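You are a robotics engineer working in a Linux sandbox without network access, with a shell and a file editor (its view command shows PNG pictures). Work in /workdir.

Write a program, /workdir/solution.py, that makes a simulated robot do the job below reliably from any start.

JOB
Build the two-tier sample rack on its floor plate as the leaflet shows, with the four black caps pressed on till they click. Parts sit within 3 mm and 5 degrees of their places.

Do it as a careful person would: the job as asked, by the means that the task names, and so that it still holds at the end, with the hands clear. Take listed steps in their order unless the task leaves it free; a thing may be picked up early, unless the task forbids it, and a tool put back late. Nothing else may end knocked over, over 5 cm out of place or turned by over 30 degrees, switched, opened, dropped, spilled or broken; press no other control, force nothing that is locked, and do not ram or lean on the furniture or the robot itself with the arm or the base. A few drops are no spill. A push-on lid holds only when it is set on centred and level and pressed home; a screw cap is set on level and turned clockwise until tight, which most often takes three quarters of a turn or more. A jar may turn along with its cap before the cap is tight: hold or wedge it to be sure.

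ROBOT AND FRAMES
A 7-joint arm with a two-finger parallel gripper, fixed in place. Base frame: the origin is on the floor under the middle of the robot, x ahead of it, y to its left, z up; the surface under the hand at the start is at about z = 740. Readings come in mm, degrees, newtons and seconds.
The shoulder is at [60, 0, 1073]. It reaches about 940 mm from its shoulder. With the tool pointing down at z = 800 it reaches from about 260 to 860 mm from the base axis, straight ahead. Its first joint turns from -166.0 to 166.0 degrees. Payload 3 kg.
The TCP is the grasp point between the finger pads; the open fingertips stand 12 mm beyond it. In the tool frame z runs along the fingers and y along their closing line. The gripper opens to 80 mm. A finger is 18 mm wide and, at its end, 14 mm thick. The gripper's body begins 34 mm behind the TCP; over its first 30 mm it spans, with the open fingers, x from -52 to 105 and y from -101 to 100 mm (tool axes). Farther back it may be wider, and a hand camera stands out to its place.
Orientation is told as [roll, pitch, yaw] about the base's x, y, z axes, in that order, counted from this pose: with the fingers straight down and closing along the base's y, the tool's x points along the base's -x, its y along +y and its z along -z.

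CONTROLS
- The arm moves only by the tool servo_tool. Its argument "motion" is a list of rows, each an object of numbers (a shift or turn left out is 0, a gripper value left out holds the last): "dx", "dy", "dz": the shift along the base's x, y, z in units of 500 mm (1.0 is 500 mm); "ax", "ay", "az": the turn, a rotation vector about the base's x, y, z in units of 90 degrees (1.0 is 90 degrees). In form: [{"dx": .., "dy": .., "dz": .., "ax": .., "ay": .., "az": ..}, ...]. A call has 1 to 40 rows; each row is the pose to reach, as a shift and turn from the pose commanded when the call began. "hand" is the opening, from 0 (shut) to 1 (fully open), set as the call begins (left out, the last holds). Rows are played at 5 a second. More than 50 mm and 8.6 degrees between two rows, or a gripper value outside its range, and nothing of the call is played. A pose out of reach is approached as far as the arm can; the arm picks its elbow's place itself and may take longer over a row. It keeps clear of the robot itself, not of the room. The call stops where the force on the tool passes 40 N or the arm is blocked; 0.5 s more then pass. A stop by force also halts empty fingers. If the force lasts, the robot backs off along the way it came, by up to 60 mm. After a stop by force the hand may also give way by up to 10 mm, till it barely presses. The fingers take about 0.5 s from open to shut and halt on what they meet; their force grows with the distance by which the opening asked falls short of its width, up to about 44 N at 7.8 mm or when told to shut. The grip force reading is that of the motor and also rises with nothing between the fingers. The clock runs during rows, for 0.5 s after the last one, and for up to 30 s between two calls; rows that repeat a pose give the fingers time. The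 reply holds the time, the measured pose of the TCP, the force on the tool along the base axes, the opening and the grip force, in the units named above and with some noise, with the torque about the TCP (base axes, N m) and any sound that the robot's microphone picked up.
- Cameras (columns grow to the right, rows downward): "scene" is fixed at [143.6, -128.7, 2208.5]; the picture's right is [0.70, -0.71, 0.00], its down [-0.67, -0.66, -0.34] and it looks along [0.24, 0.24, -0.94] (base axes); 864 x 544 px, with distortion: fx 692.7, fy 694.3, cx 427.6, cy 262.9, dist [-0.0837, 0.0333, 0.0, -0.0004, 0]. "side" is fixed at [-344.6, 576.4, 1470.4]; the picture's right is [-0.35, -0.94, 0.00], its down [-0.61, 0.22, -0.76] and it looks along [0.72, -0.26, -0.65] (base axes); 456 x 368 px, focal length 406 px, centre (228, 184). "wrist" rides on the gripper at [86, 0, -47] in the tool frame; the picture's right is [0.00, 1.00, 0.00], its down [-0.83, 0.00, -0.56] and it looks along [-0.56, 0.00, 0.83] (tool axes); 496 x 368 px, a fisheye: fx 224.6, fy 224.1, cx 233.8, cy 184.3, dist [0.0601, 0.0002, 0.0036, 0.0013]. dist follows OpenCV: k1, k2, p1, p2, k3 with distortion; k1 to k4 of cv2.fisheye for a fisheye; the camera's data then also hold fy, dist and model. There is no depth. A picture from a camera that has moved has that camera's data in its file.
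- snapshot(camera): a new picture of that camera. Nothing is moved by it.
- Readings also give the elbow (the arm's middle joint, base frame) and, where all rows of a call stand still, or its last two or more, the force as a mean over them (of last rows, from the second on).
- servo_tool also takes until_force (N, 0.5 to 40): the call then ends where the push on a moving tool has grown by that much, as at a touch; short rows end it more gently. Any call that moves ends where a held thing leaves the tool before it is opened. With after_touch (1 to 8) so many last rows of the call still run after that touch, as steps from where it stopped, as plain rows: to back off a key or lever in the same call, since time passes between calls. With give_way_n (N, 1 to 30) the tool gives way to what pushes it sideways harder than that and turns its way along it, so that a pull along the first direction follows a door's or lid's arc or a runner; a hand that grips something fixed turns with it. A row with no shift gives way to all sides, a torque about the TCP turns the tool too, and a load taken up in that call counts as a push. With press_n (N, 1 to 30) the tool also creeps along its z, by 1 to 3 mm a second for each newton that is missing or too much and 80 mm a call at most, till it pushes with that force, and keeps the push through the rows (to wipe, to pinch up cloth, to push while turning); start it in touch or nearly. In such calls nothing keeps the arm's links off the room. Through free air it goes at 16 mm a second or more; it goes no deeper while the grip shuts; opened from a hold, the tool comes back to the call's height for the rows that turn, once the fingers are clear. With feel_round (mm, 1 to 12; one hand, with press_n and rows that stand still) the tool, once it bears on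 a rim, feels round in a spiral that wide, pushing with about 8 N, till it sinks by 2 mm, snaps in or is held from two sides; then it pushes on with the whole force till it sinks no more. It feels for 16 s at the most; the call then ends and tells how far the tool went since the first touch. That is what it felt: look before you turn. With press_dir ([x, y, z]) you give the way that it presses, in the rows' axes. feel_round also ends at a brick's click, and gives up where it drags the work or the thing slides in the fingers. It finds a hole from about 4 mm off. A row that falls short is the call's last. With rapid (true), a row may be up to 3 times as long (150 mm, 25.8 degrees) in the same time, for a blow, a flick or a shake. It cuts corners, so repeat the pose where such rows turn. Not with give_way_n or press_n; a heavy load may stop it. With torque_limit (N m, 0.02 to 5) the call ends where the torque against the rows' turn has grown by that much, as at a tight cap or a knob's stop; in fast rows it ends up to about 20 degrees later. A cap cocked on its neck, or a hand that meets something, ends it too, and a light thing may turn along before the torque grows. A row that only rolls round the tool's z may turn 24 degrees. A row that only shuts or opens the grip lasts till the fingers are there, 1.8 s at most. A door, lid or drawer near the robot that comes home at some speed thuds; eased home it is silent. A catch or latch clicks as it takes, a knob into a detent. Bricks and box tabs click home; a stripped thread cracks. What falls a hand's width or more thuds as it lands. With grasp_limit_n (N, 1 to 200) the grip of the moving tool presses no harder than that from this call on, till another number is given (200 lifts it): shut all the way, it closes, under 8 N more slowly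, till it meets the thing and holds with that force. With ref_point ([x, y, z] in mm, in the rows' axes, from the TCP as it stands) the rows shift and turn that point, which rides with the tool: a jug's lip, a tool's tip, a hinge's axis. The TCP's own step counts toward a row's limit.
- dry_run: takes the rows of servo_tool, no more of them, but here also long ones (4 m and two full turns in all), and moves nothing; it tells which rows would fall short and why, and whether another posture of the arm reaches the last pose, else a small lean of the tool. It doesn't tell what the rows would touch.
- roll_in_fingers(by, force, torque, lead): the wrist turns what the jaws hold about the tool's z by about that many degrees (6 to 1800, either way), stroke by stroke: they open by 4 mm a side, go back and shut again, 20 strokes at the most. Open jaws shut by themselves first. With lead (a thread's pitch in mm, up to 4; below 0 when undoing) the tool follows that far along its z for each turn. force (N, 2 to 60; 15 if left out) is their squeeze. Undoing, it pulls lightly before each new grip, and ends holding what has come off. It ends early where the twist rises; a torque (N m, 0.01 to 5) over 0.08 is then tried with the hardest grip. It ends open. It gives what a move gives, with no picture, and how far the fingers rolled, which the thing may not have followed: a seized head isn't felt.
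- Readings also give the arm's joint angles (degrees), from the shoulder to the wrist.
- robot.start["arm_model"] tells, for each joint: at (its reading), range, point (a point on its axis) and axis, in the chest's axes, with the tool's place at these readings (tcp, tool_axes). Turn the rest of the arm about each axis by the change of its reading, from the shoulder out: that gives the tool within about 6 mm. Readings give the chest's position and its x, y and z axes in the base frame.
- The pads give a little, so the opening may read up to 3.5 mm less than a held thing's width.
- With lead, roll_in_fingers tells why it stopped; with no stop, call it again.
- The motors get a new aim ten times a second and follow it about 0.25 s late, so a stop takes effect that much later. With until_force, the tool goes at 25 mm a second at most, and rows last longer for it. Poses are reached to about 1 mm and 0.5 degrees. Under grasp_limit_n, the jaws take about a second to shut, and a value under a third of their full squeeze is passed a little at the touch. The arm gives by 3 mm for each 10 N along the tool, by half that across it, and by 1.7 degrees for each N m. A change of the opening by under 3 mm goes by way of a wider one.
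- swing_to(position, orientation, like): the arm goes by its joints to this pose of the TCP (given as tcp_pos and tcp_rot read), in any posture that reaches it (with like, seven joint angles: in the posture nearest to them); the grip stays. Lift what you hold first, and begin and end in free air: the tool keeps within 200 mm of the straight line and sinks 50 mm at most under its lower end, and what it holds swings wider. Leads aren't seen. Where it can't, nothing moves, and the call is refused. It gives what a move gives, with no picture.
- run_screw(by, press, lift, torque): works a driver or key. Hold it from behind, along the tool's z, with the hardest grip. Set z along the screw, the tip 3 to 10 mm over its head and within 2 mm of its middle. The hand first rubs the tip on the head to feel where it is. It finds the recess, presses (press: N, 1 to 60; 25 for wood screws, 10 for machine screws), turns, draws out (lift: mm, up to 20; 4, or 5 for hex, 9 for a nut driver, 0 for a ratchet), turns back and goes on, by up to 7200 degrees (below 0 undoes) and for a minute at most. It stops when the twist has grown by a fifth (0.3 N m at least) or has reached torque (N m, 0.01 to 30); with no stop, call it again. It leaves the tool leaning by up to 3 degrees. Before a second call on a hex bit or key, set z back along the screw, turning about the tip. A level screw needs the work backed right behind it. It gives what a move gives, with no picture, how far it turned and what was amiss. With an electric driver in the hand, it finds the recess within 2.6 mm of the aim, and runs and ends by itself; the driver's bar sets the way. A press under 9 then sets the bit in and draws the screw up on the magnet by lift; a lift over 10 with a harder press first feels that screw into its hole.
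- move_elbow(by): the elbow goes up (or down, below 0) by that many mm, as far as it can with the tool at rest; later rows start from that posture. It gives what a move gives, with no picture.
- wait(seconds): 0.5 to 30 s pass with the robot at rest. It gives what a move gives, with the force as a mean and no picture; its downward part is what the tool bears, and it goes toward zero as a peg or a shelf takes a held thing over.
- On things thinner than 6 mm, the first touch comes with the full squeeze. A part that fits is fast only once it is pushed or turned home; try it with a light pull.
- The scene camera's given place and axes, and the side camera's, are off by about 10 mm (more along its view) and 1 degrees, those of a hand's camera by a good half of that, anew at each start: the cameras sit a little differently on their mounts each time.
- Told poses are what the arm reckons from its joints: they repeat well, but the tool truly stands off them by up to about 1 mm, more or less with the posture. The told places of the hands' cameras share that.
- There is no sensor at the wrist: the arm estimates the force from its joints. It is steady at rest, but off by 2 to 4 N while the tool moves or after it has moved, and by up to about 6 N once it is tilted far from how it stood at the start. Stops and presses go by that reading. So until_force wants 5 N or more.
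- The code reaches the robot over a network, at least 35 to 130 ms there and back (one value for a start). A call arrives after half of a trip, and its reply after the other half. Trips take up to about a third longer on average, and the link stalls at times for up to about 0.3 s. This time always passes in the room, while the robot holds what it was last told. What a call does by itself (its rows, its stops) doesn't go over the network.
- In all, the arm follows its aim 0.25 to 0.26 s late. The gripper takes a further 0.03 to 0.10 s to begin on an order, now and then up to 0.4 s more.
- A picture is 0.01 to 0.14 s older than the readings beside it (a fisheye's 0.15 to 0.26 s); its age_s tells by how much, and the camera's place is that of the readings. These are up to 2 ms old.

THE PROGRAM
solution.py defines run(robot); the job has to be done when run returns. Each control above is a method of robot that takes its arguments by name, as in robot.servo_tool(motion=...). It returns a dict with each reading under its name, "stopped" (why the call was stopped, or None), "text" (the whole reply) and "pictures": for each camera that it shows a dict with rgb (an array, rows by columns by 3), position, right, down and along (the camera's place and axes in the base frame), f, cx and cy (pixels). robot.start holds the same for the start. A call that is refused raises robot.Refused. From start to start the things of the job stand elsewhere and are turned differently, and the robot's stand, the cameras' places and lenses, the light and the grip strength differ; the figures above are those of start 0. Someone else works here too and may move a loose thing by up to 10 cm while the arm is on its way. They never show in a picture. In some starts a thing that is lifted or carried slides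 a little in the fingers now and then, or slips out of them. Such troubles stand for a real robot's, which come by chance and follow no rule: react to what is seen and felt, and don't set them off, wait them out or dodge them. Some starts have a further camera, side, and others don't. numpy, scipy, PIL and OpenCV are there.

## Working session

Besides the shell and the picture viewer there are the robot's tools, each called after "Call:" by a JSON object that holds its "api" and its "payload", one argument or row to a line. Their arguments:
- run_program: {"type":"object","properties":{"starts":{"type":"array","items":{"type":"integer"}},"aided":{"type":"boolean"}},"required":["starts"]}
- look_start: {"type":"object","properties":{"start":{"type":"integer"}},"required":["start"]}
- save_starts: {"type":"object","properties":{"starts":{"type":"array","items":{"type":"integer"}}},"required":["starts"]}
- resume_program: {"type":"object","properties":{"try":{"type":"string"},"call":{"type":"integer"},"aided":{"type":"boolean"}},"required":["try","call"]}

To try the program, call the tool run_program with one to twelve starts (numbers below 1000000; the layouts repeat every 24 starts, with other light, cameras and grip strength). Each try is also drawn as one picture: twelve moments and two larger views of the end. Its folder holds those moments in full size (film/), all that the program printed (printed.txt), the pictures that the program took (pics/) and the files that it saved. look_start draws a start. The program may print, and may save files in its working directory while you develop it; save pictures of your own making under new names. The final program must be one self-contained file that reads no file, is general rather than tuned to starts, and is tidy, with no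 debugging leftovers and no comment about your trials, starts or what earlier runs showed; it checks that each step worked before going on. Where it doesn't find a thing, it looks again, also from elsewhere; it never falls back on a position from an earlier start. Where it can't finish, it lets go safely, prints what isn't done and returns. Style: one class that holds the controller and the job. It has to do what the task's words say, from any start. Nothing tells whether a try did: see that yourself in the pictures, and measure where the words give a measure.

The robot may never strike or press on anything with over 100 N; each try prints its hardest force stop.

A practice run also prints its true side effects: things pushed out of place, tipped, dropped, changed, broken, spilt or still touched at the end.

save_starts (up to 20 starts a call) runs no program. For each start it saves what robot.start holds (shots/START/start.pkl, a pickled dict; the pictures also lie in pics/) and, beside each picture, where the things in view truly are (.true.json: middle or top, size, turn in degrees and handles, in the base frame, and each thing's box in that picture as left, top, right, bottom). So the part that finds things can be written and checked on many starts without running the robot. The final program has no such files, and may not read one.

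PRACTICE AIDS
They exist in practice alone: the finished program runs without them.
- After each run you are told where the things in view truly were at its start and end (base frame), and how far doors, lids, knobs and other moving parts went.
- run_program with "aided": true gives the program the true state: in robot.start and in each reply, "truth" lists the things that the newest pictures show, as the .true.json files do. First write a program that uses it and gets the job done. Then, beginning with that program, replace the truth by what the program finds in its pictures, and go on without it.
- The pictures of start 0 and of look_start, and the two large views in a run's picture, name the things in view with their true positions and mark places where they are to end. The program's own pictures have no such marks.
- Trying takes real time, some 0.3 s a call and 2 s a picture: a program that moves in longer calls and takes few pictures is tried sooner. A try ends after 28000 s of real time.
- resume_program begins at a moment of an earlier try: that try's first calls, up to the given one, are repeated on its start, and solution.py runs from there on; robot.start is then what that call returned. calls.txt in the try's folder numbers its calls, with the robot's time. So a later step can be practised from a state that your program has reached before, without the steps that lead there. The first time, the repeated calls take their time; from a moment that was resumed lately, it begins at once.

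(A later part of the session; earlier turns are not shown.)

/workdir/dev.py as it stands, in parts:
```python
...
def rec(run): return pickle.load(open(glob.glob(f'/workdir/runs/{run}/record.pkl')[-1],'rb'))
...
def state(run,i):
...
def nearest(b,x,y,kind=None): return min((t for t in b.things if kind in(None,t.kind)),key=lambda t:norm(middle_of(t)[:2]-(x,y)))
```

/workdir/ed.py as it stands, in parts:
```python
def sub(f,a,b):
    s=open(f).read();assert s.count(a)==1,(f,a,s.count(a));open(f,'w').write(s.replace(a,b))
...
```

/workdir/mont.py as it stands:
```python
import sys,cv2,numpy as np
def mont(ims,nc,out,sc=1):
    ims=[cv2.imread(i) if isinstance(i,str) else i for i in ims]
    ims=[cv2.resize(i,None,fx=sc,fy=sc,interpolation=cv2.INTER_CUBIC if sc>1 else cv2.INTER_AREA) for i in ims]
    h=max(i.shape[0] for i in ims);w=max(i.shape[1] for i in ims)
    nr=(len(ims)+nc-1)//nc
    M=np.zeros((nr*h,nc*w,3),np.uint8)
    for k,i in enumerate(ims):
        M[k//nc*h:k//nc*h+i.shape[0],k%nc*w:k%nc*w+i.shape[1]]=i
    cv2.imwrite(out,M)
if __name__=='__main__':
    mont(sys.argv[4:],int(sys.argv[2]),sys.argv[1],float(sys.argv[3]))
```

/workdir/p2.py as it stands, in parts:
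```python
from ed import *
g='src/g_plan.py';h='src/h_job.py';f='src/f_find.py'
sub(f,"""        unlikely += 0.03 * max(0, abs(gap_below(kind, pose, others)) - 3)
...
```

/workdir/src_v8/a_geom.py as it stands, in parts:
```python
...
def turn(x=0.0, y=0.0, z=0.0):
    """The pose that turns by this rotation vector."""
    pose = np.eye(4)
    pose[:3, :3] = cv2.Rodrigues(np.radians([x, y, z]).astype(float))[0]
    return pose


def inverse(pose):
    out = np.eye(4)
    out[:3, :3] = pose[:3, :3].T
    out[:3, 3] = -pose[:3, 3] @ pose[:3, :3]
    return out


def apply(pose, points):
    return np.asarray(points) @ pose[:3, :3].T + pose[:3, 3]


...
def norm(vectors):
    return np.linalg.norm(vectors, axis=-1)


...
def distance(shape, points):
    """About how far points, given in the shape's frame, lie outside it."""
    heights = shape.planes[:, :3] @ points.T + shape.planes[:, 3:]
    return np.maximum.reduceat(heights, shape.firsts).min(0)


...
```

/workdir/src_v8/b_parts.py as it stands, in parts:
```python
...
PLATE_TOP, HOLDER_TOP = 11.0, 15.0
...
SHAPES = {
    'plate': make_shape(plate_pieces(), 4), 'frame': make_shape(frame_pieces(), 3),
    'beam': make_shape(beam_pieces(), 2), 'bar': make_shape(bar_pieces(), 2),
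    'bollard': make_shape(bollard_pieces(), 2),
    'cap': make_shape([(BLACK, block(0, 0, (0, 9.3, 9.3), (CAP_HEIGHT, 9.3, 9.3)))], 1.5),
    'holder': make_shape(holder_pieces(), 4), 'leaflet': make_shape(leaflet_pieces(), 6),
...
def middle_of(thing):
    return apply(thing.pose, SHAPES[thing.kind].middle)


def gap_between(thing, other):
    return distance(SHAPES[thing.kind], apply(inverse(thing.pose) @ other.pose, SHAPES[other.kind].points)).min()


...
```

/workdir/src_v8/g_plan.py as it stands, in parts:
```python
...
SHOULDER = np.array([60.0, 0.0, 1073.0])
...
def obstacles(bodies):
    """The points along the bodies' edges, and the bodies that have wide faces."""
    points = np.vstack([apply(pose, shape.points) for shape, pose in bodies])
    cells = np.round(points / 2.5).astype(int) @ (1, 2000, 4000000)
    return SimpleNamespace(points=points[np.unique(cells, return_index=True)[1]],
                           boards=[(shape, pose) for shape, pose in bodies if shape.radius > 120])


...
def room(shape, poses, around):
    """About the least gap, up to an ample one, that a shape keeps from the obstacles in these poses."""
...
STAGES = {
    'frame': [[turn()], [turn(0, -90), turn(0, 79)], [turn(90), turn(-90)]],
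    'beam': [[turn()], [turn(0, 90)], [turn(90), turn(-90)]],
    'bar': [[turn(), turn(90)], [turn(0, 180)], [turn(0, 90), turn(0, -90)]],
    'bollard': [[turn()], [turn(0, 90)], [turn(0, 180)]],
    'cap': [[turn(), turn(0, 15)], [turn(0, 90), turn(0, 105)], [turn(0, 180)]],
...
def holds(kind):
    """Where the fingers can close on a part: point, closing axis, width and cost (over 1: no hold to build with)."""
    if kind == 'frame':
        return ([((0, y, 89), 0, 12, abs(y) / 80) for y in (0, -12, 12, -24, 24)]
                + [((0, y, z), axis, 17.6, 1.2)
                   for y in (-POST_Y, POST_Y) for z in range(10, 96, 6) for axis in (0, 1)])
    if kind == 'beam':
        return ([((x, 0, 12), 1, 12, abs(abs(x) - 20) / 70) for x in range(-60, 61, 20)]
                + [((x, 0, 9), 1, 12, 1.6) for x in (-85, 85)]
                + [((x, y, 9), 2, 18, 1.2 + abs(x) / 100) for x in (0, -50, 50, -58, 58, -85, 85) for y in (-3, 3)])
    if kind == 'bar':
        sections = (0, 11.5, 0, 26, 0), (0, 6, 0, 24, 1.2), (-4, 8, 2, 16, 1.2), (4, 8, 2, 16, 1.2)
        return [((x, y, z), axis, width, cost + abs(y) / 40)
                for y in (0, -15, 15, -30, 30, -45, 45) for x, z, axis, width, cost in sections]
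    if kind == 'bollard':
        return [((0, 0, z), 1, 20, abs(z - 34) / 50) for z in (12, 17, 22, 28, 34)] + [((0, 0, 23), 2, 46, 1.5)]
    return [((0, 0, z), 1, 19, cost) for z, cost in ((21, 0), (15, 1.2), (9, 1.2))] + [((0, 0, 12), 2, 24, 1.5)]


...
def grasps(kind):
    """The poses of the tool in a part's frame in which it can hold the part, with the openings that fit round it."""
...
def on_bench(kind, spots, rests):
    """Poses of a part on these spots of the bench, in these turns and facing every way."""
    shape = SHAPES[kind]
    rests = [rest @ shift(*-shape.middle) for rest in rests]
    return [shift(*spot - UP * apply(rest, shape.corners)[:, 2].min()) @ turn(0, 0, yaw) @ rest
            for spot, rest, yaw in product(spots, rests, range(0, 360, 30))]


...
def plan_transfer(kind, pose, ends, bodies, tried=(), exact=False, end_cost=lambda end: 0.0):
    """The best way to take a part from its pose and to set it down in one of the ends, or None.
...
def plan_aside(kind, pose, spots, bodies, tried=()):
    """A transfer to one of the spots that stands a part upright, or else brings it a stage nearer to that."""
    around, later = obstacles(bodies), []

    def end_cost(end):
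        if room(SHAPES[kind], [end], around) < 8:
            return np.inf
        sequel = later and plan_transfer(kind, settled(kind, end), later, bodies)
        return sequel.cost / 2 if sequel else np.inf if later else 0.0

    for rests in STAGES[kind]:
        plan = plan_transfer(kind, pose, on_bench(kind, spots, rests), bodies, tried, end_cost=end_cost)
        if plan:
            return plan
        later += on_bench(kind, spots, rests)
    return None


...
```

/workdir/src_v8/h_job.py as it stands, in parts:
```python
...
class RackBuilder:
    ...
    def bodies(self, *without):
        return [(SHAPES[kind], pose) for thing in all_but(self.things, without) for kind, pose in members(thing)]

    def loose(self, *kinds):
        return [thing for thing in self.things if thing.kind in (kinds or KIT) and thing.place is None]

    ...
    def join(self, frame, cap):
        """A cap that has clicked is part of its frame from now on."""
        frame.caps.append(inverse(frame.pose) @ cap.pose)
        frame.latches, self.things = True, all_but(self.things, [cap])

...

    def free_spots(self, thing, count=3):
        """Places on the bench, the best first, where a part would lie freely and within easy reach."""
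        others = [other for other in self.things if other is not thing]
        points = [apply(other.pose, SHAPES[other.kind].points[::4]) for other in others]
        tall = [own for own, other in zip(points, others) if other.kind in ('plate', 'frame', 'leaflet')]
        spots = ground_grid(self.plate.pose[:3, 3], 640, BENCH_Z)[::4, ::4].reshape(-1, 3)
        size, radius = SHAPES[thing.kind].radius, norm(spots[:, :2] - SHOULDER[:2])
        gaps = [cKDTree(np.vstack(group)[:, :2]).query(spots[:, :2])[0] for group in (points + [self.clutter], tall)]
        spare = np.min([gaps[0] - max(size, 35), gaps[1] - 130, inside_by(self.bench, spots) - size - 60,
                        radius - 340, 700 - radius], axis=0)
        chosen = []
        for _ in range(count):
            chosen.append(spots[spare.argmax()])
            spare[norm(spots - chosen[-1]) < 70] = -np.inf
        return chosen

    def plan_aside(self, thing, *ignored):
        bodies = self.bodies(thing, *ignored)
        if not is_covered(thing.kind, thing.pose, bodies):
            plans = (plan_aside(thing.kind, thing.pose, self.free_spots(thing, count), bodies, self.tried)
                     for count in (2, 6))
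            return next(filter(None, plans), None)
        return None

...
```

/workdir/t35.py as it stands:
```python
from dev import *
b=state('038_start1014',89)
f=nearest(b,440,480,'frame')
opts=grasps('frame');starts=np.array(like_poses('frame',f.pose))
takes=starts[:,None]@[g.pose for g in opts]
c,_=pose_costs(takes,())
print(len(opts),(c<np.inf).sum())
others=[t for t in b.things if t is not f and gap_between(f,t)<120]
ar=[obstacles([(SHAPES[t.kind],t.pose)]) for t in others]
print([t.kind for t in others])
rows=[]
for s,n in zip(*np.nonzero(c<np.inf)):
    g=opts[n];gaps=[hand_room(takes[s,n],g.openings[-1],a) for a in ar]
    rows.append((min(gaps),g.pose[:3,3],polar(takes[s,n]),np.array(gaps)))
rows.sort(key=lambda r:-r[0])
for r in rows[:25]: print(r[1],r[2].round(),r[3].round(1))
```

```bash
cd /workdir && cat ed.py; cat src/f_find.py; cat src/a_geom.py | sed -n 1,200p
```

```text
def sub(f,a,b):
    s=open(f).read();assert s.count(a)==1,(f,a,s.count(a));open(f,'w').write(s.replace(a,b))
def between(path,start,end,new):
    s=open(path).read();i=s.index(start);j=s.index(end,i);open(path,'w').write(s[:i]+new+s[j:])
# ---------------------------------------------------------------- finding things

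CELL = 4.0
# The support from which a thing counts as seen.
SURE = {'plate': 0.43, 'frame': 0.55, 'beam': 0.6, 'bar': 0.6, 'bollard': 0.36, 'cap': 0.58}


def ground_grid(centre, radius, z):
    """The points of a level square grid, by x and y."""
    offsets = np.arange(-radius, radius + 1, CELL)
    x, y = np.meshgrid(centre[0] + offsets, centre[1] + offsets, indexing='ij')
    return np.dstack([x, y, np.full_like(x, z)])


def colour_sums(views, points, colours):
    """For each point, the number of views that show it, and the sum of each colour's match there."""
    sums = np.zeros((len(colours) + 1, points[..., 0].size), np.float32)
    for view in views:
        pixels = project(view, points.reshape(-1, 3))
        for total, image in zip(sums, [view.valid] + [view.colours[colour] * view.valid for colour in colours]):
            total += sample(image, pixels)
    return sums.reshape((-1,) + points.shape[:-1])


def find_board(views, kind, centre, radius):
    """The rough pose of the patch of bench that looks most like the plate, the holder or the leaflet's foot."""
    shape = SHAPES[kind]
    half_x, half_y, top = shape.corners[:8].max(0)
    x, y, _ = np.moveaxis(ground_grid((0, 0), 240, 0), -1, 0)
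    inner, outer = ((abs(x) < half_x + rim) & (abs(y) < half_y + rim) for rim in (0, 20))
    if kind == 'leaflet':
        inner, outer, top = inner & (y > 0) & (y < 30), outer & (abs(y) < 30), 0
    kernel = (inner / inner.sum() - 0.9 * outer / outer.sum()).astype(np.float32)
    grid = ground_grid(centre, radius, BENCH_Z + top)
    seen, own, bench = colour_sums(views, grid, [shape.colours[0], BENCH])
    evidence = (own - bench) / (own + bench + 0.2 * seen + 0.3)
    middle, best = (len(grid) - 1) / 2, (-np.inf, None)
    for yaw in range(0, 360, 3):
        turned = cv2.warpAffine(evidence, cv2.getRotationMatrix2D((middle, middle), -yaw, 1), evidence.shape)
        _, score, _, (column, row) = cv2.minMaxLoc(cv2.filter2D(turned, -1, kernel, borderType=cv2.BORDER_CONSTANT))
        if score > best[0]:
            best = score, turn(0, 0, yaw) @ shift((row - middle) * CELL, (column - middle) * CELL)
    return shift(*grid.mean((0, 1))[:2], BENCH_Z) @ best[1]


def label_forward(views, plate):
    """The plate's pose, turned so that its label lies where the views show it."""
    def whiteness(pose):
        return colour_sums(views, apply(pose, box(range(-50, 51, 5), (-76, -71, -66), [PLATE_TOP])), [WHITE])[1].sum()
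    return max(plate, plate @ turn(0, 0, 180), key=whiteness)


def find_bench(views, centre):
    """The corners of the bench top."""
    grid = ground_grid(centre, 800, BENCH_Z)
    seen, bench = colour_sums(views, grid, [BENCH])
    labels, _ = ndimage.label(ndimage.binary_opening(bench > np.maximum(1.5, 0.5 * seen), iterations=2))
    top = grid[labels == np.bincount(labels.ravel())[1:].argmax() + 1]
    return cv2.boxPoints(cv2.minAreaRect(top[:, :2].astype(np.float32)))


def find_clutter(views, bench, bodies):
    """Points of the bench that are covered by something other than these bodies."""
    grid = ground_grid(bench.mean(0), 760, BENCH_Z + 2)
    seen, bare = colour_sums(views, grid, [BENCH])
    points = grid[ndimage.binary_opening((bare < 0.15 * seen + 0.1) & (inside_by(bench, grid) > 15), iterations=2)]
    for shape, pose in bodies:
        points = points[distance(shape, apply(inverse(pose), points)) > 25]
    return points


def inside_by(corners, points):
    """How far points lie inside the rectangle with these corners."""
    sides = corners[[1, 3]] - corners[0]
    return (norm(sides) / 2 - abs((points[..., :2] - corners.mean(0)) @ unit(sides).T)).min(-1)


def carve(views, centre, radius, height, bench):
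    """A grid over the bench that tells for each colour how sure the views are that a cell is filled with it."""
    ground = ground_grid(centre, radius, BENCH_Z + CELL / 2)
    size, colours = ground.shape[:2] + (int(height / CELL),), [BLUE, ORANGE, YELLOW, GREY, BLACK, WHITE]
    within = np.argwhere((inside_by(bench, ground) > 8) & (norm((ground - SHOULDER)[..., :2]) < 990))
    filled = {colour: np.full(size, -0.5, np.float32) for colour in colours}
    for level in range(size[2]):
        cells, empty = np.c_[within, np.full(len(within), level)], np.zeros(len(within), np.float32)
        for view in views:
            empty += colour_sums([view], ground[0, 0] + cells * CELL, [BENCH])[1]
            cells, empty = cells[empty < 1.5 + 0.2 * len(views)], empty[empty < 1.5 + 0.2 * len(views)]
        seen, *sums = colour_sums(views, ground[0, 0] + cells * CELL, colours)
        for colour, own in zip(colours, sums):
            hidden = np.minimum(sum(total for total in sums[:4] if total is not own), seen - own)
            filled[colour][tuple(cells.T)] = np.maximum((2 * own + hidden - seen) / (seen - 0.7 * hidden + 0.7), -0.5)
    return SimpleNamespace(origin=ground[0, 0], size=size, filled=filled, floor=np.zeros(size[:2]))


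@lru_cache(maxsize=None)
def probes(kind, colours):
    """Points well spread through those pieces of a part that show its main colour, and points just outside the part."""
    shape, random = SHAPES[kind], np.random.default_rng(0)
    inner = []
    for number in np.flatnonzero(np.equal(colours, min(colours))):
        edge = shape.points[shape.piece == number]
        inner.append(edge[random.integers(len(edge), size=(len(edge), 2))].mean(1) * 0.9 + edge.mean(0) * 0.1)
    outer = random.uniform(shape.corners.min(0) - 10, shape.corners.max(0) + 10, (6000, 3))
    spread = []
    for points, count in ((np.vstack(inner), 72), (outer[abs(distance(shape, outer) - 8) < 2], 48)):
        chosen, gaps = [], norm(points - points.mean(0))
        for _ in range(count):
            chosen.append(points[gaps.argmax()])
            gaps = np.minimum(gaps, norm(points - chosen[-1]))
        spread.append(np.array(chosen))
    return spread


def guess_poses(space, kind, count, askew):
    """The poses, all unlike, in which a part best matches the filled cells of its colour."""
    shape = SHAPES[kind]
    filled, floor, height = space.filled[shape.colours[0]], space.floor, shape.corners[:, 2].max() + 8
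    if askew:
        floor, height = ndimage.maximum_filter(floor, int(2 * shape.radius / CELL)), shape.radius + 8
    seeds = np.argwhere(filled > 0.25)
    seeds = seeds[seeds[:, 2] * CELL < floor[seeds[:, 0], seeds[:, 1]] + height]
    if askew:
        seeds = seeds[np.argsort(-filled[tuple(seeds.T)])[:3000]]
    else:
        seeds = seeds[np.random.default_rng(0).permutation(len(seeds))[:9000]]
    strides = np.array(filled.strides) // filled.itemsize

    def values(places, points):
        offsets = np.round(points / CELL).astype(int)
        levels = np.clip(places[:, 2:] + offsets[:, 2], 0, filled.shape[2] - 1)
        return filled.take((places[:, :2] @ strides[:2])[:, None] + offsets[:, :2] @ strides[:2] + levels, mode='clip')

    def match(places, pose, points):
        around = values(places, apply(pose, halo[:points * 2 // 3]))
        return values(places, apply(pose, core[:points])).mean(1) - 0.7 * np.maximum(around, 0).mean(1)

    guesses = []
    for rest in (ASKEW if askew else RESTS)[kind]:
        core, halo = probes(kind, tuple(paint(shape, rest)))
        thick = core[distance(shape, core) <= np.percentile(distance(shape, core), 30) + 0.5]
        anchored = rest @ shift(*-thick[norm(thick - shape.middle).argmin()])
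        foot = (seeds[:, 2] + 0.5) * CELL + apply(anchored, shape.corners)[:, 2].min()
        borne = (foot > -CELL) & (foot < floor[seeds[:, 0], seeds[:, 1]] + 2 * CELL)
        hanging = 0.004 * np.clip(foot[borne], 0, 25)
        for yaw in range(0, 360, 12 if askew and kind != 'beam' else 6):
            pose = turn(0, 0, yaw) @ anchored
            best = np.argsort(hanging - match(seeds[borne], pose, 14))[:60 if askew else 400]
            places = seeds[borne][best]
            scores = match(places, pose, len(core)) - hanging[best]
            places, scores = places[np.argsort(-scores)], -np.sort(-scores)
            apart = np.sort(np.unique(places[:, :2] // 8 @ strides[:2], return_index=True)[1])
            guesses += [(scores[i], shift(*space.origin + places[i] * CELL) @ pose)
                        for i in apart[:count] if scores[i] > 0.08]
    guesses.sort(key=lambda guess: -guess[0])
    return unlike_poses(kind, [pose for _, pose in guesses[:4000]], count, askew)


def unlike_poses(kind, poses, count, askew):
    """The first of the poses that differ from each other, a few on each of up to count spots."""
    chosen, spots = [], 0
    middle, most, least_gap = SHAPES[kind].middle, 1 + askew + (kind == 'frame'), 15 if askew else 25
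    for pose in poses:
        near = [other for other in chosen if norm(apply(pose, middle) - apply(other, middle)) < 40]
        alike = [other for other in near if abs(tilt(pose) - tilt(other)) < 45]
        if (near or spots < count) and len(alike) < most:
            if all(pose_gap(kind, pose, other) > least_gap for other in alike):
                chosen.append(pose)
                spots += not near
    return chosen


def like_poses(kind, pose):
    """All poses in which a part is the same as in this one."""
    step = {'beam': 180, 'bar': 180, 'cap': 90, 'bollard': 15}.get(kind, 360)
    return [pose @ turn(0, 0, angle) for angle in range(0, 360, step)]


def pose_gap(kind, one, other):
    """How far the farthest corner of a part has to go from one pose to the other."""
    corners = SHAPES[kind].corners * ((0, 0, 1) if kind == 'bollard' else 1)
    return min(norm(apply(pose, corners) - apply(other, corners)).max() for pose in like_poses(kind, one)[:4])


def gap_below(kind, pose, others):
    """How far a part is from the nearest thing that could bear it."""
    points = apply(pose, SHAPES[kind].points)
    gaps = [distance(shape, apply(inverse(at), points)).min() for shape, at in others]
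    return min(gaps + [points[:, 2].min() - BENCH_Z])


def ground_below(point, bodies):
    """How high over the bench that surface is which lies under a point."""
    return max(0.0, point[2] - cast_all(bodies, point, -UP[None])[0][0] - BENCH_Z)


def set_level(kind, pose, height):
    """The nearest pose in which a part lies flat on a surface this high over the bench."""
    shape = SHAPES[kind]
    up = pose[:3, abs(pose[2, :3]).argmax()]
    error = Rotation.align_vectors([(0, 0, np.sign(up[2]))], [up])[0].as_rotvec(degrees=True)
    level = nudge(pose, np.r_[0, 0, 0, error], apply(pose, shape.middle))
    return shift(0, 0, BENCH_Z + height - apply(level, shape.corners)[:, 2].min()) @ level


def settle(views, kind, guess, others, askew):
    """Fits a loose part. Where it may as well lie flat on the bench, the plate or the holder, it is set so."""
    shape = SHAPES[kind]
    middle = apply(guess, shape.middle)
    others = [(s, at) for s, at in others if norm(apply(at, s.middle) - middle) < s.radius + shape.radius + 150]
    lean = (8, 8) if askew or kind == 'frame' else {'beam': (0.1, 3), 'bar': (3, 0.1)}.get(kind, (0.1, 0.1))
    axes = guess[:3, :3] if kind == 'frame' else turn(0, 0, heading(guess[:3, 0]))[:3, :3]
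    pose, quality = fit(views, shape, guess, (8, 8, 4, *lean, 10), others, (6, 4, 3, 2), axes)
    for height in (0, PLATE_TOP, HOLDER_TOP):
        level = set_level(kind, pose, height)
        if pose_gap(kind, pose, level) < 9 and abs(gap_below(kind, level, others)) < 2:
            level, level_quality = fit(views, shape, level, LEVEL, others, (3, 2))
            if level_quality > quality - (0.05 if kind == 'frame' else 0.15):
                return level, max(quality, level_quality)
    return pose, quality


def other_rests(kind, pose):
    """The poses that a part in this pose is most easily mistaken for."""
    shape = SHAPES[kind]
    if kind == 'frame':
        return [pose @ shift(0, 0, z) @ turn(*axis) @ shift(0, 0, -50) for axis in 180 * np.eye(3) for z in (50, 62)]
    foot = apply(pose, shape.corners)[:, 2].min()
    axes = {'beam': [0], 'bar': [1]}.get(kind, [0, 1])
    poses = [pose @ shift(*shape.middle) @ turn(*angle * np.eye(3)[axis]) @ shift(*-shape.middle)
             for axis in axes for angle in (90, 180, 270)]
    poses += [pose @ shift(x) for x in (-24, -12, 12, 24) if kind == 'beam']
    return [shift(0, 0, foot - apply(other, shape.corners)[:, 2].min()) @ other for other in poses]


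def clear_space(space, kind, pose):
    """Empties the cells that a thing which is known accounts for."""
    shape = SHAPES[kind]
    corners = (apply(pose, shape.corners) - space.origin) / CELL
    low = np.maximum(corners.min(0) - 3, 0).astype(int)
    high = np.minimum(corners.max(0) + 4, space.size).astype(int)
    if (high > low).all():
        cells = np.indices(high - low).reshape(3, -1).T + low
        gaps = distance(shape, apply(inverse(pose), space.origin + cells * CELL))
        if kind != 'leaflet':
            np.maximum.at(space.floor, tuple(cells[gaps < 10, :2].T), min(HOLDER_TOP if kind == 'plate' else np.inf,
                                                                         corners[:, 2].max() * CELL))
        for colour, filled in space.filled.items():
            own = tuple(cells[gaps < (7 if colour in shape.colours or kind == 'leaflet' else 1)].T)
            filled[own] = np.minimum(filled[own], -0.1)


@lru_cache(maxsize=None)
def bulk(kind):
    """Points all through a part."""
    shape = SHAPES[kind]
    points = np.random.default_rng(0).uniform(shape.corners.min(0), shape.corners.max(0), (4000, 3))
    return points[distance(shape, points) < -1.5][:200]


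def overlaps(kind, pose, others):
    """Whether a good deal of a part would lie within other bodies."""
    points = apply(pose, bulk(kind))
    return any((distance(shape, apply(inverse(at), points)) < 0).mean() > 0.2 for shape, at in others)


def presence(views, kind, pose, others):
    """How much better the views' colours are explained with a part in this pose than without it, from -1 to 1."""
    points, gains = apply(pose, bulk(kind)), []
    for view in views:
        eye, pixels = view.pose[:3, 3], project(view, points)
        depth, own = cast(SHAPES[kind], pose, eye, unit(points - eye))
        behind, other = cast_all(others, eye, unit(points - eye))
        match = [sample(image, pixels) for image in (*view.colours, view.colours[GREY])]
        gain = np.choose(own, match, mode='clip') - np.choose(other, match, mode='clip')
        gains += list(gain[(depth < behind) & (sample(view.valid, pixels) > 0.99)])
    return sum(gains) / (len(gains) + 120)


def find(views, space, kind, count, others):
    """The poses of up to count parts of a kind, besides the bodies (shape, pose) that are known."""
    def rating(result):
        pose, quality = result
        unlikely = 0.05 * (tilt(pose) > 45) + 0.25 * (tilt(pose) > 135 and kind == 'bollard')
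        unlikely += 0.03 * max(0, abs(gap_below(kind, pose, others)) - 3)
        if kind == 'cap':
            middle = apply(pose, SHAPES[kind].middle)
            unlikely += 0.3 * (middle[2] - BENCH_Z - ground_below(middle, others) > CAP_HEIGHT)
        return quality - unlikely - 0.5 * ramp(presence(views, kind, pose, others), 0.35, 0)

    def best_near(pose, askew):
        starts = [pose] + other_rests(kind, pose)
        result = max((settle(views, kind, start, others, askew) for start in starts), key=rating)
        return result if askew or rating(result) > 0.8 else max(result, best_near(result[0], True), key=rating)

    def rough_fits(cells, askew):
        small = kind == 'cap' and not askew
        guesses = guess_poses(cells, kind, 2 * (count - len(found)) + (8 if small else 3), askew)
        middles = [apply(guess, SHAPES[kind].middle) for guess in guesses if small]
        guesses += [set_level(kind, shift(*middle) @ turn(0, 0, yaw), ground_below(middle, others))
                    for middle in middles for yaw in (0, 30, 60)]
        return sorted((settle(views, kind, guess, others, askew) for guess in guesses), key=rating, reverse=True)

    found, others, colour = [], list(others), SHAPES[kind].colours[0]
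    for askew, rounds in ((False, 3), (True, 2)):
        untried = SimpleNamespace(origin=space.origin, size=space.size, filled={colour: space.filled[colour].copy()},
                                  floor=space.floor.copy())
        for _ in takewhile(lambda _: len(found) < count, range(rounds)):
            for result in rough_fits(untried, askew):
                if len(found) < count and rating(result) > 0.7 * SURE[kind] and not overlaps(kind, result[0], others):
                    result = best_near(result[0], askew)
                    find.log.append((kind, [round(float(rating(result)), 2)], result[0][:3, 3].round().tolist()))  # DEV
                    if rating(result) > SURE[kind] and not overlaps(kind, result[0], others):
                        found.append(result[0])
                        others.append((SHAPES[kind], result[0]))
                        clear_space(space, kind, result[0])
                        clear_space(untried, kind, result[0])
                elif rating(result) < 0.5 * SURE[kind]:
                    clear_space(untried, kind, result[0])
    return found


find.log = []  # DEV
"""Builds the two-tier sample rack on its floor plate.

Parts are found by fitting their shapes to pictures of the wrist camera. Lengths are in mm,
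angles in degrees, and poses are 4 x 4 matrices in the base frame unless told otherwise.
"""
import re
from collections import Counter
from contextlib import suppress
from functools import lru_cache, partial
from itertools import product, takewhile
from types import SimpleNamespace

import cv2
import numpy as np
from scipy import ndimage
from scipy.spatial import ConvexHull, cKDTree
from scipy.spatial.transform import Rotation


# ---------------------------------------------------------------- poses

def shift(x=0.0, y=0.0, z=0.0):
    pose = np.eye(4)
    pose[:3, 3] = x, y, z
    return pose


def turn(x=0.0, y=0.0, z=0.0):
    """The pose that turns by this rotation vector."""
    pose = np.eye(4)
    pose[:3, :3] = cv2.Rodrigues(np.radians([x, y, z]).astype(float))[0]
    return pose


def inverse(pose):
    out = np.eye(4)
    out[:3, :3] = pose[:3, :3].T
    out[:3, 3] = -pose[:3, 3] @ pose[:3, :3]
    return out


def apply(pose, points):
    return np.asarray(points) @ pose[:3, :3].T + pose[:3, 3]


def nudge(pose, step, pivot):
    """The pose shifted by step[:3] and turned by step[3:] about the pivot."""
    return shift(*(pivot + step[:3])) @ turn(*step[3:]) @ shift(*-pivot) @ pose


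def turn_between(start, end):
    """The rotation vector that takes one pose's axes to the other's."""
    return Rotation.from_matrix(end[:3, :3] @ start[:3, :3].T).as_rotvec(degrees=True)


def is_near(one, other, length, angle):
    return norm(one[:3, 3] - other[:3, 3]) < length and norm(turn_between(one, other)) < angle


def heading(vector):
    return np.degrees(np.arctan2(vector[1], vector[0]))


def tilt(pose):
    return np.degrees(np.arccos(np.clip(pose[..., 2, 2], -1, 1)))


def wrap(angle, middle=0.0):
    return (angle - middle + 180) % 360 - 180 + middle


def norm(vectors):
    return np.linalg.norm(vectors, axis=-1)


def unit(vectors):
    return vectors / (norm(vectors)[..., None] + 1e-12)


def dot(one, other):
    return np.einsum('...i,...i', one, other)


def across(vectors, axis):
    """The directions of the vectors' parts at right angles to the axis."""
    return unit(vectors - dot(vectors, axis)[..., None] * axis)


# ---------------------------------------------------------------- shapes

def block(x, y, *sections):
    """Corners of a stack of rectangles (z, half x, half y) centred on x, y."""
    return np.array([(x + i * half_x, y + j * half_y, z) for z, half_x, half_y in sections
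                     for i in (-1, 1) for j in (-1, 1)], float)


def box(x, y, z):
    return np.array(list(product(x, y, z)), float)


def rod(x, y, *sections, sides=20):
    """Corners of a stack of circles (z, radius) centred on x, y."""
    angles = np.arange(sides) * 2 * np.pi / sides
    return np.array([(x + r * np.cos(a), y + r * np.sin(a), z) for z, r in sections for a in angles])


def make_shape(pieces, spacing=2.5):
    """A union of convex pieces (colour, corners): their planes, and points along their edges."""
    planes, samples = [], []
    for number, (_, corners) in enumerate(pieces):
        hull = ConvexHull(corners)
        planes.append(np.unique(hull.equations.round(4), axis=0))
        normals = hull.equations[:, :3]
        for i, k in product(range(len(normals)), range(3)):
            j = hull.neighbors[i, k]
            if j > i and normals[i] @ normals[j] < 0.9999:
                a, b = corners[np.delete(hull.simplices[i], k)]
                count = max(1, round(norm(b - a) / spacing))
                samples += [np.r_[a + (b - a) * (n + 0.5) / count, unit(b - a), normals[i], normals[j], number]
                            for n in range(count)]
    samples = np.array(samples)
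    corners = np.vstack([piece[1] for piece in pieces])
    middle = (corners.min(0) + corners.max(0)) / 2
    return SimpleNamespace(
        planes=np.vstack(planes), firsts=np.cumsum([0] + [len(p) for p in planes[:-1]]),
        colours=np.array([piece[0] for piece in pieces]), corners=corners, middle=middle,
        radius=norm(corners - middle).max(), points=samples[:, :3], along=samples[:, 3:6],
        faces=(samples[:, 6:9], samples[:, 9:12]), piece=samples[:, 12].astype(int))


def distance(shape, points):
    """About how far points, given in the shape's frame, lie outside it."""
    heights = shape.planes[:, :3] @ points.T + shape.planes[:, 3:]
    return np.maximum.reduceat(heights, shape.firsts).min(0)


def paint(shape, pose):
    """The colours that a shape's pieces show in this pose. The sides of a bar that lies level mirror the bench."""
    turned_up = BAR_FACES @ pose[2, :3] > 0.92
    if shape.colours[0] != GREY:
        return shape.colours
    return np.where(turned_up | ~turned_up.any(), GREY, STEEL)


def cast(shape, pose, eye, rays):
    """How far unit rays from the eye go till they meet the shape, and the colour they meet."""
    back = inverse(pose)
    eye, rays = apply(back, eye), rays @ pose[:3, :3]
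    depth, colour = np.full(len(rays), np.inf), np.full(len(rays), -1)
    to_middle = shape.middle - eye
    near = to_middle @ to_middle - np.maximum(rays @ to_middle, 0) ** 2 < shape.radius ** 2
    if near.any():
        slope = shape.planes[:, :3] @ rays[near].T
        reach = -(shape.planes[:, :3] @ eye + shape.planes[:, 3])[:, None] / (slope + 1e-12)
        enter = np.maximum.reduceat(np.where(slope < 0, reach, 0), shape.firsts)
        leave = np.minimum.reduceat(np.where(slope < 0, np.inf, reach), shape.firsts)
        enter[(enter >= leave) | (enter <= 0)] = np.inf
        depth[near] = enter.min(0)
        colour[near] = np.where(np.isfinite(depth[near]), paint(shape, pose)[enter.argmin(0)], -1)
    return depth, colour


def cast_all(bodies, eye, rays):
    """Like cast, for the nearest of several bodies (shape, pose)."""
    depth, colour = np.full(len(rays), np.inf), np.full(len(rays), -1)
    for shape, pose in bodies:
        own_depth, own_colour = cast(shape, pose, eye, rays)
        colour = np.where(own_depth < depth, own_colour, colour)
        depth = np.minimum(depth, own_depth)
    return depth, colour
```

```bash
cd /workdir && cat > t38.py <<'E'
# frames fallen flat on the holder: is there a way to take them?
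from dev import *
if len(sys.argv)>2:
    old=holds
    def holds(kind):
        return old(kind)+[((0,y,z),2,14,1.4+abs(y)/80) for y in (0,-24,24) for z in (23.5,89) if kind=='frame']
rng=np.random.default_rng(1);runs=['038_start1014','038_start1013','038_start1016','037_start1005','037_start1006','037_start1007','037_start1008','036_start1000','036_start1001','036_start1002']
out=[]
for run in runs:
    R=rec(run);i=next(i for i,r in enumerate(R) if r.get('clutter') is not None);del R
    b=state(run,i)
    fs=sorted(b.loose('frame'),key=lambda t:norm(middle_of(t)-middle_of(b.holder)))
    for k in range(int(sys.argv[1])):
        f=fs[k%2];keep=f.pose
        for _ in range(300):
            spot=apply(b.holder.pose,(rng.uniform(-110,110),rng.uniform(-50,50),HOLDER_TOP))
            pose=on_bench('frame',[spot],[turn(0,0,rng.uniform(0,360))@[turn(0,-90),turn(0,79)][rng.integers(2)]])[0]
            pts=apply(pose,SHAPES['frame'].points)
            if min(distance(s,apply(inverse(a),pts)).min() for s,a in b.bodies(f))>-0.5 and min(distance(SHAPES['frame'],apply(inverse(pose)@a,s.points)).min() for s,a in b.bodies(f))>-0.5: break
        f.pose=pose;t0=time.time()
        p=b.plan_aside(f);w='direct'
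        if not p:
            p=b.plan_aside(f,*[o for o in b.loose() if o is not f and gap_between(f,o)<100]);w='unblock' if p else 'NONE'
        out.append(w);print(run,k,w,p and round(p.cost,1),p and p.grasp.width,round(time.time()-t0),flush=True)
        f.pose=keep
print(Counter(out))
E
(timeout 560 python3 t38.py 4 > o1.txt 2>&1 &) ; timeout 560 python3 t38.py 4 r > o2.txt 2>&1; sleep 5; paste o1.txt <(cut -d' ' -f3- o2.txt)
```

```text
038_start1014 0 unblock 10.5 17.6 12	unblock 10.5 17.6 12
038_start1014 1 direct 5.4 17.6 0	direct 5.4 17.6 0
038_start1014 2 NONE None None 5	NONE None None 5
038_start1014 3 unblock 5.7 17.6 4	unblock 5.7 17.6 4
038_start1013 0 direct 4.7 17.6 0	direct 4.7 17.6 0
038_start1013 1 direct 8.5 17.6 2	direct 8.5 17.6 2
038_start1013 2 direct 6.0 17.6 0	direct 6.0 17.6 0
038_start1013 3 direct 4.7 17.6 0	direct 4.7 17.6 0
038_start1016 0 direct 5.0 17.6 0	direct 5.0 17.6 0
038_start1016 1 direct 4.4 17.6 0	direct 4.4 17.6 0
038_start1016 2 direct 7.9 17.6 5	direct 7.9 17.6 5
038_start1016 3 direct 8.1 17.6 5	direct 8.1 17.6 5
037_start1005 0 direct 4.2 17.6 0	direct 4.2 17.6 0
037_start1005 1 direct 4.3 17.6 0	direct 4.3 17.6 0
037_start1005 2 direct 6.1 17.6 0	direct 6.1 17.6 0
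037_start1005 3 direct 4.7 17.6 0	direct 4.7 17.6 1
037_start1006 0 direct 4.6 17.6 0	direct 4.6 17.6 0
037_start1006 1 direct 4.8 17.6 0	direct 4.8 17.6 0
037_start1006 2 direct 4.9 17.6 0	direct 4.9 17.6 0
037_start1006 3 direct 8.2 17.6 2	direct 8.2 17.6 2
037_start1007 0 unblock 4.5 17.6 3	unblock 4.5 17.6 4
037_start1007 1 unblock 4.6 17.6 3	unblock 4.6 17.6 4
037_start1007 2 direct 5.4 17.6 0	direct 5.4 17.6 1
037_start1007 3 direct 4.6 17.6 0	direct 4.6 17.6 0
037_start1008 0 direct 4.9 17.6 0	direct 4.9 17.6 0
037_start1008 1 direct 11.1 17.6 2	direct 11.1 17.6 3
037_start1008 2 direct 10.4 17.6 4	direct 10.4 17.6 4
037_start1008 3 direct 6.0 17.6 0	direct 6.0 17.6 0
036_start1000 0 direct 7.7 17.6 6	direct 7.7 17.6 5
036_start1000 1 direct 4.2 17.6 0	direct 4.2 17.6 0
036_start1000 2 unblock 5.0 17.6 3	unblock 5.0 17.6 2
036_start1000 3 direct 8.1 17.6 6	direct 8.1 17.6 7
036_start1001 0 direct 6.7 17.6 0	direct 6.7 17.6 0
036_start1001 1 unblock 4.5 17.6 3	unblock 4.5 17.6 3
036_start1001 2 unblock 8.1 17.6 3	unblock 8.1 17.6 3
036_start1001 3 direct 4.4 17.6 1	direct 4.4 17.6 1
036_start1002 0 unblock 4.2 17.6 3	unblock 4.2 17.6 3
036_start1002 1 direct 8.0 17.6 12	direct 8.0 17.6 12
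036_start1002 2 direct 8.7 17.6 8	direct 8.7 17.6 7
036_start1002 3 unblock 11.1 17.6 13	unblock 11.1 17.6 13
Counter({'direct': 30, 'unblock': 9, 'NONE': 1})	'unblock': 9, 'NONE': 1})
```

```bash
cd /workdir && cat > t39.py <<'E'
from dev import *
old=holds
def holds(kind):
    return old(kind)+[((0,y,z),2,14,1.4+abs(y)/80) for y in (0,-12,12,-24,24) for z in (23.5,89) if kind=='frame']
print(Counter((g.width,)+tuple(g.pose[1:3,3].round()) for g in grasps('frame') if g.width==14).most_common(10))
exec(open('t35.py').read().replace('from dev import *','').replace('[:25]','[:8]'))
p=b.plan_aside(f);print(p and (p.cost,p.end))
E
python3 t39.py
```

```text
[]
1984 98
['plate', 'leaflet', 'holder', 'frame', 'cap', 'cap', 'bollard']
[12. 50. 46.] [661.  51. 776.   0.  -0. -99.] [12.   3.7  0.8 11.  12.  12.  12. ]
[12. 50. 46.] [661.  51. 776.   0.  -0.  81.] [12.   3.7  0.8 12.  12.  12.  12. ]
[12. 50. 52.] [ 662.   52.  776.    0.   -0. -100.] [12.   2.9  0.8  5.4 12.  12.  12. ]
[12. 50. 52.] [662.  52. 776.   0.  -0.  80.] [12.   2.9  0.8 12.  12.  12.  12. ]
[11.59 50.   42.89] [660.  51. 775.  15.  -2. -99.] [12.   6.5  0.7 12.  12.  12.  12. ]
[11.59 50.   42.89] [660.  51. 775.  15.  -2.  81.] [12.   6.5  0.7 12.  12.  12.  12. ]
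[ 6.   50.   -0.39] [655.  47. 770.  60.  -6. -95.] [ 5.1 -0.8 12.  12.  12.  12.  12. ]
[11.59 50.   55.11] [662.  52. 775. -15.   3.  80.] [12.  -0.8 -0.5 12.  12.  12.  12. ]
None
```

```bash
cd /workdir && sed -i 's/^print(Counter/import dev;dev.holds=holds\nprint(Counter/' t39.py && python3 t39.py
```

```text
[((14, np.float64(12.0), np.float64(24.0)), 35), ((14, np.float64(-12.0), np.float64(89.0)), 33), ((14, np.float64(24.0), np.float64(24.0)), 30), ((14, np.float64(-24.0), np.float64(89.0)), 25), ((14, np.float64(10.0), np.float64(24.0)), 12), ((14, np.float64(14.0), np.float64(24.0)), 12), ((14, np.float64(18.0), np.float64(24.0)), 12), ((14, np.float64(-18.0), np.float64(89.0)), 11), ((14, np.float64(-14.0), np.float64(89.0)), 11), ((14, np.float64(-10.0), np.float64(89.0)), 10)]
2346 222
['plate', 'leaflet', 'holder', 'frame', 'cap', 'cap', 'bollard']
[12.  12.  23.5] [620.  50. 776.   0.  -0.  -8.] [12.  12.   8.8 12.  12.  12.  12. ]
[12.  12.  23.5] [620.  50. 776.   0.  -0. 172.] [12.  12.   8.8 12.  12.  12.  12. ]
[11.59  8.89 23.5 ] [617.  50. 775.  -2. -15. 172.] [ 8.7 12.   6.5 12.  12.  12.  12. ]
[11.59  8.89 23.5 ] [617.  50. 775.  -2. -15.  -8.] [ 8.7 12.   6.5 12.  12.  12.  12. ]
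[11.59 15.11 23.5 ] [623.  50. 775.   2.  15. 172.] [10.3 12.   6.5 12.  12.  12.  12. ]
[11.59 15.11 23.5 ] [623.  50. 775.   2.  15.  -8.] [10.3 12.   6.5 12.  12.  12.  12. ]
[ 9.  12.  23.5] [620.  50. 773.   0.  -0.  -8.] [ 9.8 12.   5.8 12.  12.  12.  12. ]
[ 9.  12.  23.5] [620.  50. 773.   0.  -0. 172.] [ 9.8 12.   5.8 12.  12.  12.  12. ]
(np.float64(14.387936983831054), array([[ -1.  ,  -0.  ,   0.  , 229.67],
       [  0.  ,  -0.  ,   1.  , 352.01],
       [  0.  ,   1.  ,   0.  , 799.5 ],
       [  0.  ,   0.  ,   0.  ,   1.  ]]))
```

```bash
cd /workdir && cat > t40.py <<'E'
from dev import *
old=holds
def holds(kind):
    return old(kind)+[((0,y,z),2,14,1.4+abs(y)/80) for y,z in ((12,23.5),(24,23.5),(-12,89),(-24,89)) if kind=='frame']
import dev;dev.holds=holds
b=state('038_start1014',89)
f=nearest(b,440,480,'frame');B=b.bodies(f)
S=b.free_spots(f,6);ar=obstacles(B)
for s in S:
    up=on_bench('frame',S,STAGES['frame'][0])
    r=[]
    for e in on_bench('frame',[s],[turn(0,-90)]):
        if room(SHAPES['frame'],[e],ar)<8: r.append('x');continue
        p=plan_transfer('frame',e,up,B);q=plan_transfer('frame',f.pose,[e],B)
        r.append('%s/%s'%(p and round(p.cost,1),q and round(q.cost,1)))
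    print(s,round(norm((s-SHOULDER)[:2])),' '.join(r))
E
python3 t40.py
```

```text
[ 767.07 -131.99  740.  ] 719 x x x x x x x x x x x x
[223.07 412.01 740.  ] 443 x None/8.5 x x x x x None/7.1 x x x x
[783.07 -19.99 740.  ] 723 x x x x x x x x x x x x
[ 47.07 588.01 740.  ] 588 x x x x x 6.0/7.2 x x x x x None/7.3
[255.07 348.01 740.  ] 399 None/8.5 x None/7.1 None/7.1 x 5.1/7.2 4.8/7.2 x 5.6/7.1 None/7.1 x None/7.0
[143.07 700.01 740.  ] 705 x x x x x x x x x x x x
```

```bash
cd /workdir && python3 - <<'E'
from ed import *
g='src/g_plan.py';h='src/h_job.py'
sub(g,"""        return ([((0, y, 89), 0, 12, abs(y) / 80) for y in (0, -12, 12, -24, 24)]
""","""        return ([((0, y, 89), 0, 12, abs(y) / 80) for y in (0, -12, 12, -24, 24)]
                + [((0, y, z), 2, 14, 1.6) for y, z in ((12, 23.5), (24, 23.5), (-12, 89), (-24, 89))]
""")
sub(g,"""        plan = plan_transfer(kind, pose, on_bench(kind, spots, rests), bodies, tried, end_cost=end_cost)
        if plan:
            return plan
        later += on_bench(kind, spots, rests)
""","""        for some in spots[:2], spots[2:]:
            plan = plan_transfer(kind, pose, on_bench(kind, some, rests), bodies, tried, end_cost=end_cost)
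            if plan:
                return plan
        later += on_bench(kind, spots, rests)
""")
sub(h,"""            plans = (plan_aside(thing.kind, thing.pose, self.free_spots(thing, count), bodies, self.tried)
                     for count in (2, 6))
            return next(filter(None, plans), None)
""","""            return plan_aside(thing.kind, thing.pose, self.free_spots(thing, 6), bodies, self.tried)
""")
sub(h,"def free_spots(self, thing, count=3):","def free_spots(self, thing, count):")
E
cat > t39.py <<'E'
from dev import *
b=state('038_start1014',89)
f=nearest(b,440,480,'frame');t0=time.time();grasps('frame');print(time.time()-t0)
p=b.plan_aside(f);print(p and (p.cost,p.end),time.time()-t0)
E
(python3 t39.py &) ; timeout 560 python3 t38.py 4 > o2.txt 2>&1;  paste o1.txt <(cut -d' ' -f3- o2.txt)
```

```text
9.79233169555664
(np.float64(9.610351808412032), array([[ -0.  ,  -0.  ,   1.  , 195.07],
       [  0.  ,  -1.  ,  -0.  , 348.01],
       [  1.  ,   0.  ,   0.  , 748.8 ],
       [  0.  ,   0.  ,   0.  ,   1.  ]])) 19.050265550613403
038_start1014 0 unblock 10.5 17.6 12	unblock 9.5 14 16
038_start1014 1 direct 5.4 17.6 0	direct 5.4 17.6 0
038_start1014 2 NONE None None 5	unblock 9.5 14 5
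038_start1014 3 unblock 5.7 17.6 4	unblock 5.7 17.6 2
038_start1013 0 direct 4.7 17.6 0	direct 4.7 17.6 0
038_start1013 1 direct 8.5 17.6 2	direct 8.5 17.6 2
038_start1013 2 direct 6.0 17.6 0	direct 6.0 17.6 0
038_start1013 3 direct 4.7 17.6 0	direct 4.7 17.6 0
038_start1016 0 direct 5.0 17.6 0	direct 5.0 17.6 0
038_start1016 1 direct 4.4 17.6 0	direct 4.4 17.6 0
038_start1016 2 direct 7.9 17.6 5	direct 7.9 17.6 5
038_start1016 3 direct 8.1 17.6 5	direct 8.1 17.6 5
037_start1005 0 direct 4.2 17.6 0	direct 4.2 17.6 0
037_start1005 1 direct 4.3 17.6 0	direct 4.3 17.6 0
037_start1005 2 direct 6.1 17.6 0	direct 6.1 17.6 0
037_start1005 3 direct 4.7 17.6 0	direct 4.7 17.6 0
037_start1006 0 direct 4.6 17.6 0	direct 4.6 17.6 0
037_start1006 1 direct 4.8 17.6 0	direct 4.8 17.6 0
037_start1006 2 direct 4.9 17.6 0	direct 4.9 17.6 0
037_start1006 3 direct 8.2 17.6 2	direct 8.2 17.6 2
037_start1007 0 unblock 4.5 17.6 3	direct 9.1 14 5
037_start1007 1 unblock 4.6 17.6 3	direct 10.3 14 5
037_start1007 2 direct 5.4 17.6 0	direct 5.4 17.6 0
037_start1007 3 direct 4.6 17.6 0	direct 4.6 17.6 0
037_start1008 0 direct 4.9 17.6 0	direct 4.9 17.6 0
037_start1008 1 direct 11.1 17.6 2	direct 11.1 17.6 3
037_start1008 2 direct 10.4 17.6 4	direct 10.4 17.6 3
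037_start1008 3 direct 6.0 17.6 0	direct 6.0 17.6 0
036_start1000 0 direct 7.7 17.6 6	direct 7.7 17.6 5
036_start1000 1 direct 4.2 17.6 0	direct 4.2 17.6 0
036_start1000 2 unblock 5.0 17.6 3	direct 8.8 14 5
036_start1000 3 direct 8.1 17.6 6	direct 8.1 17.6 4
036_start1001 0 direct 6.7 17.6 0	direct 6.7 17.6 0
036_start1001 1 unblock 4.5 17.6 3	unblock 4.5 17.6 3
036_start1001 2 unblock 8.1 17.6 3	direct 12.3 14 2
036_start1001 3 direct 4.4 17.6 1	direct 4.4 17.6 1
036_start1002 0 unblock 4.2 17.6 3	unblock 4.2 17.6 6
036_start1002 1 direct 8.0 17.6 12	direct 8.0 17.6 9
036_start1002 2 direct 8.7 17.6 8	direct 8.7 17.6 6
036_start1002 3 unblock 11.1 17.6 13	unblock 11.1 17.6 5
Counter({'direct': 30, 'unblock': 9, 'NONE': 1})	'unblock': 6})
```

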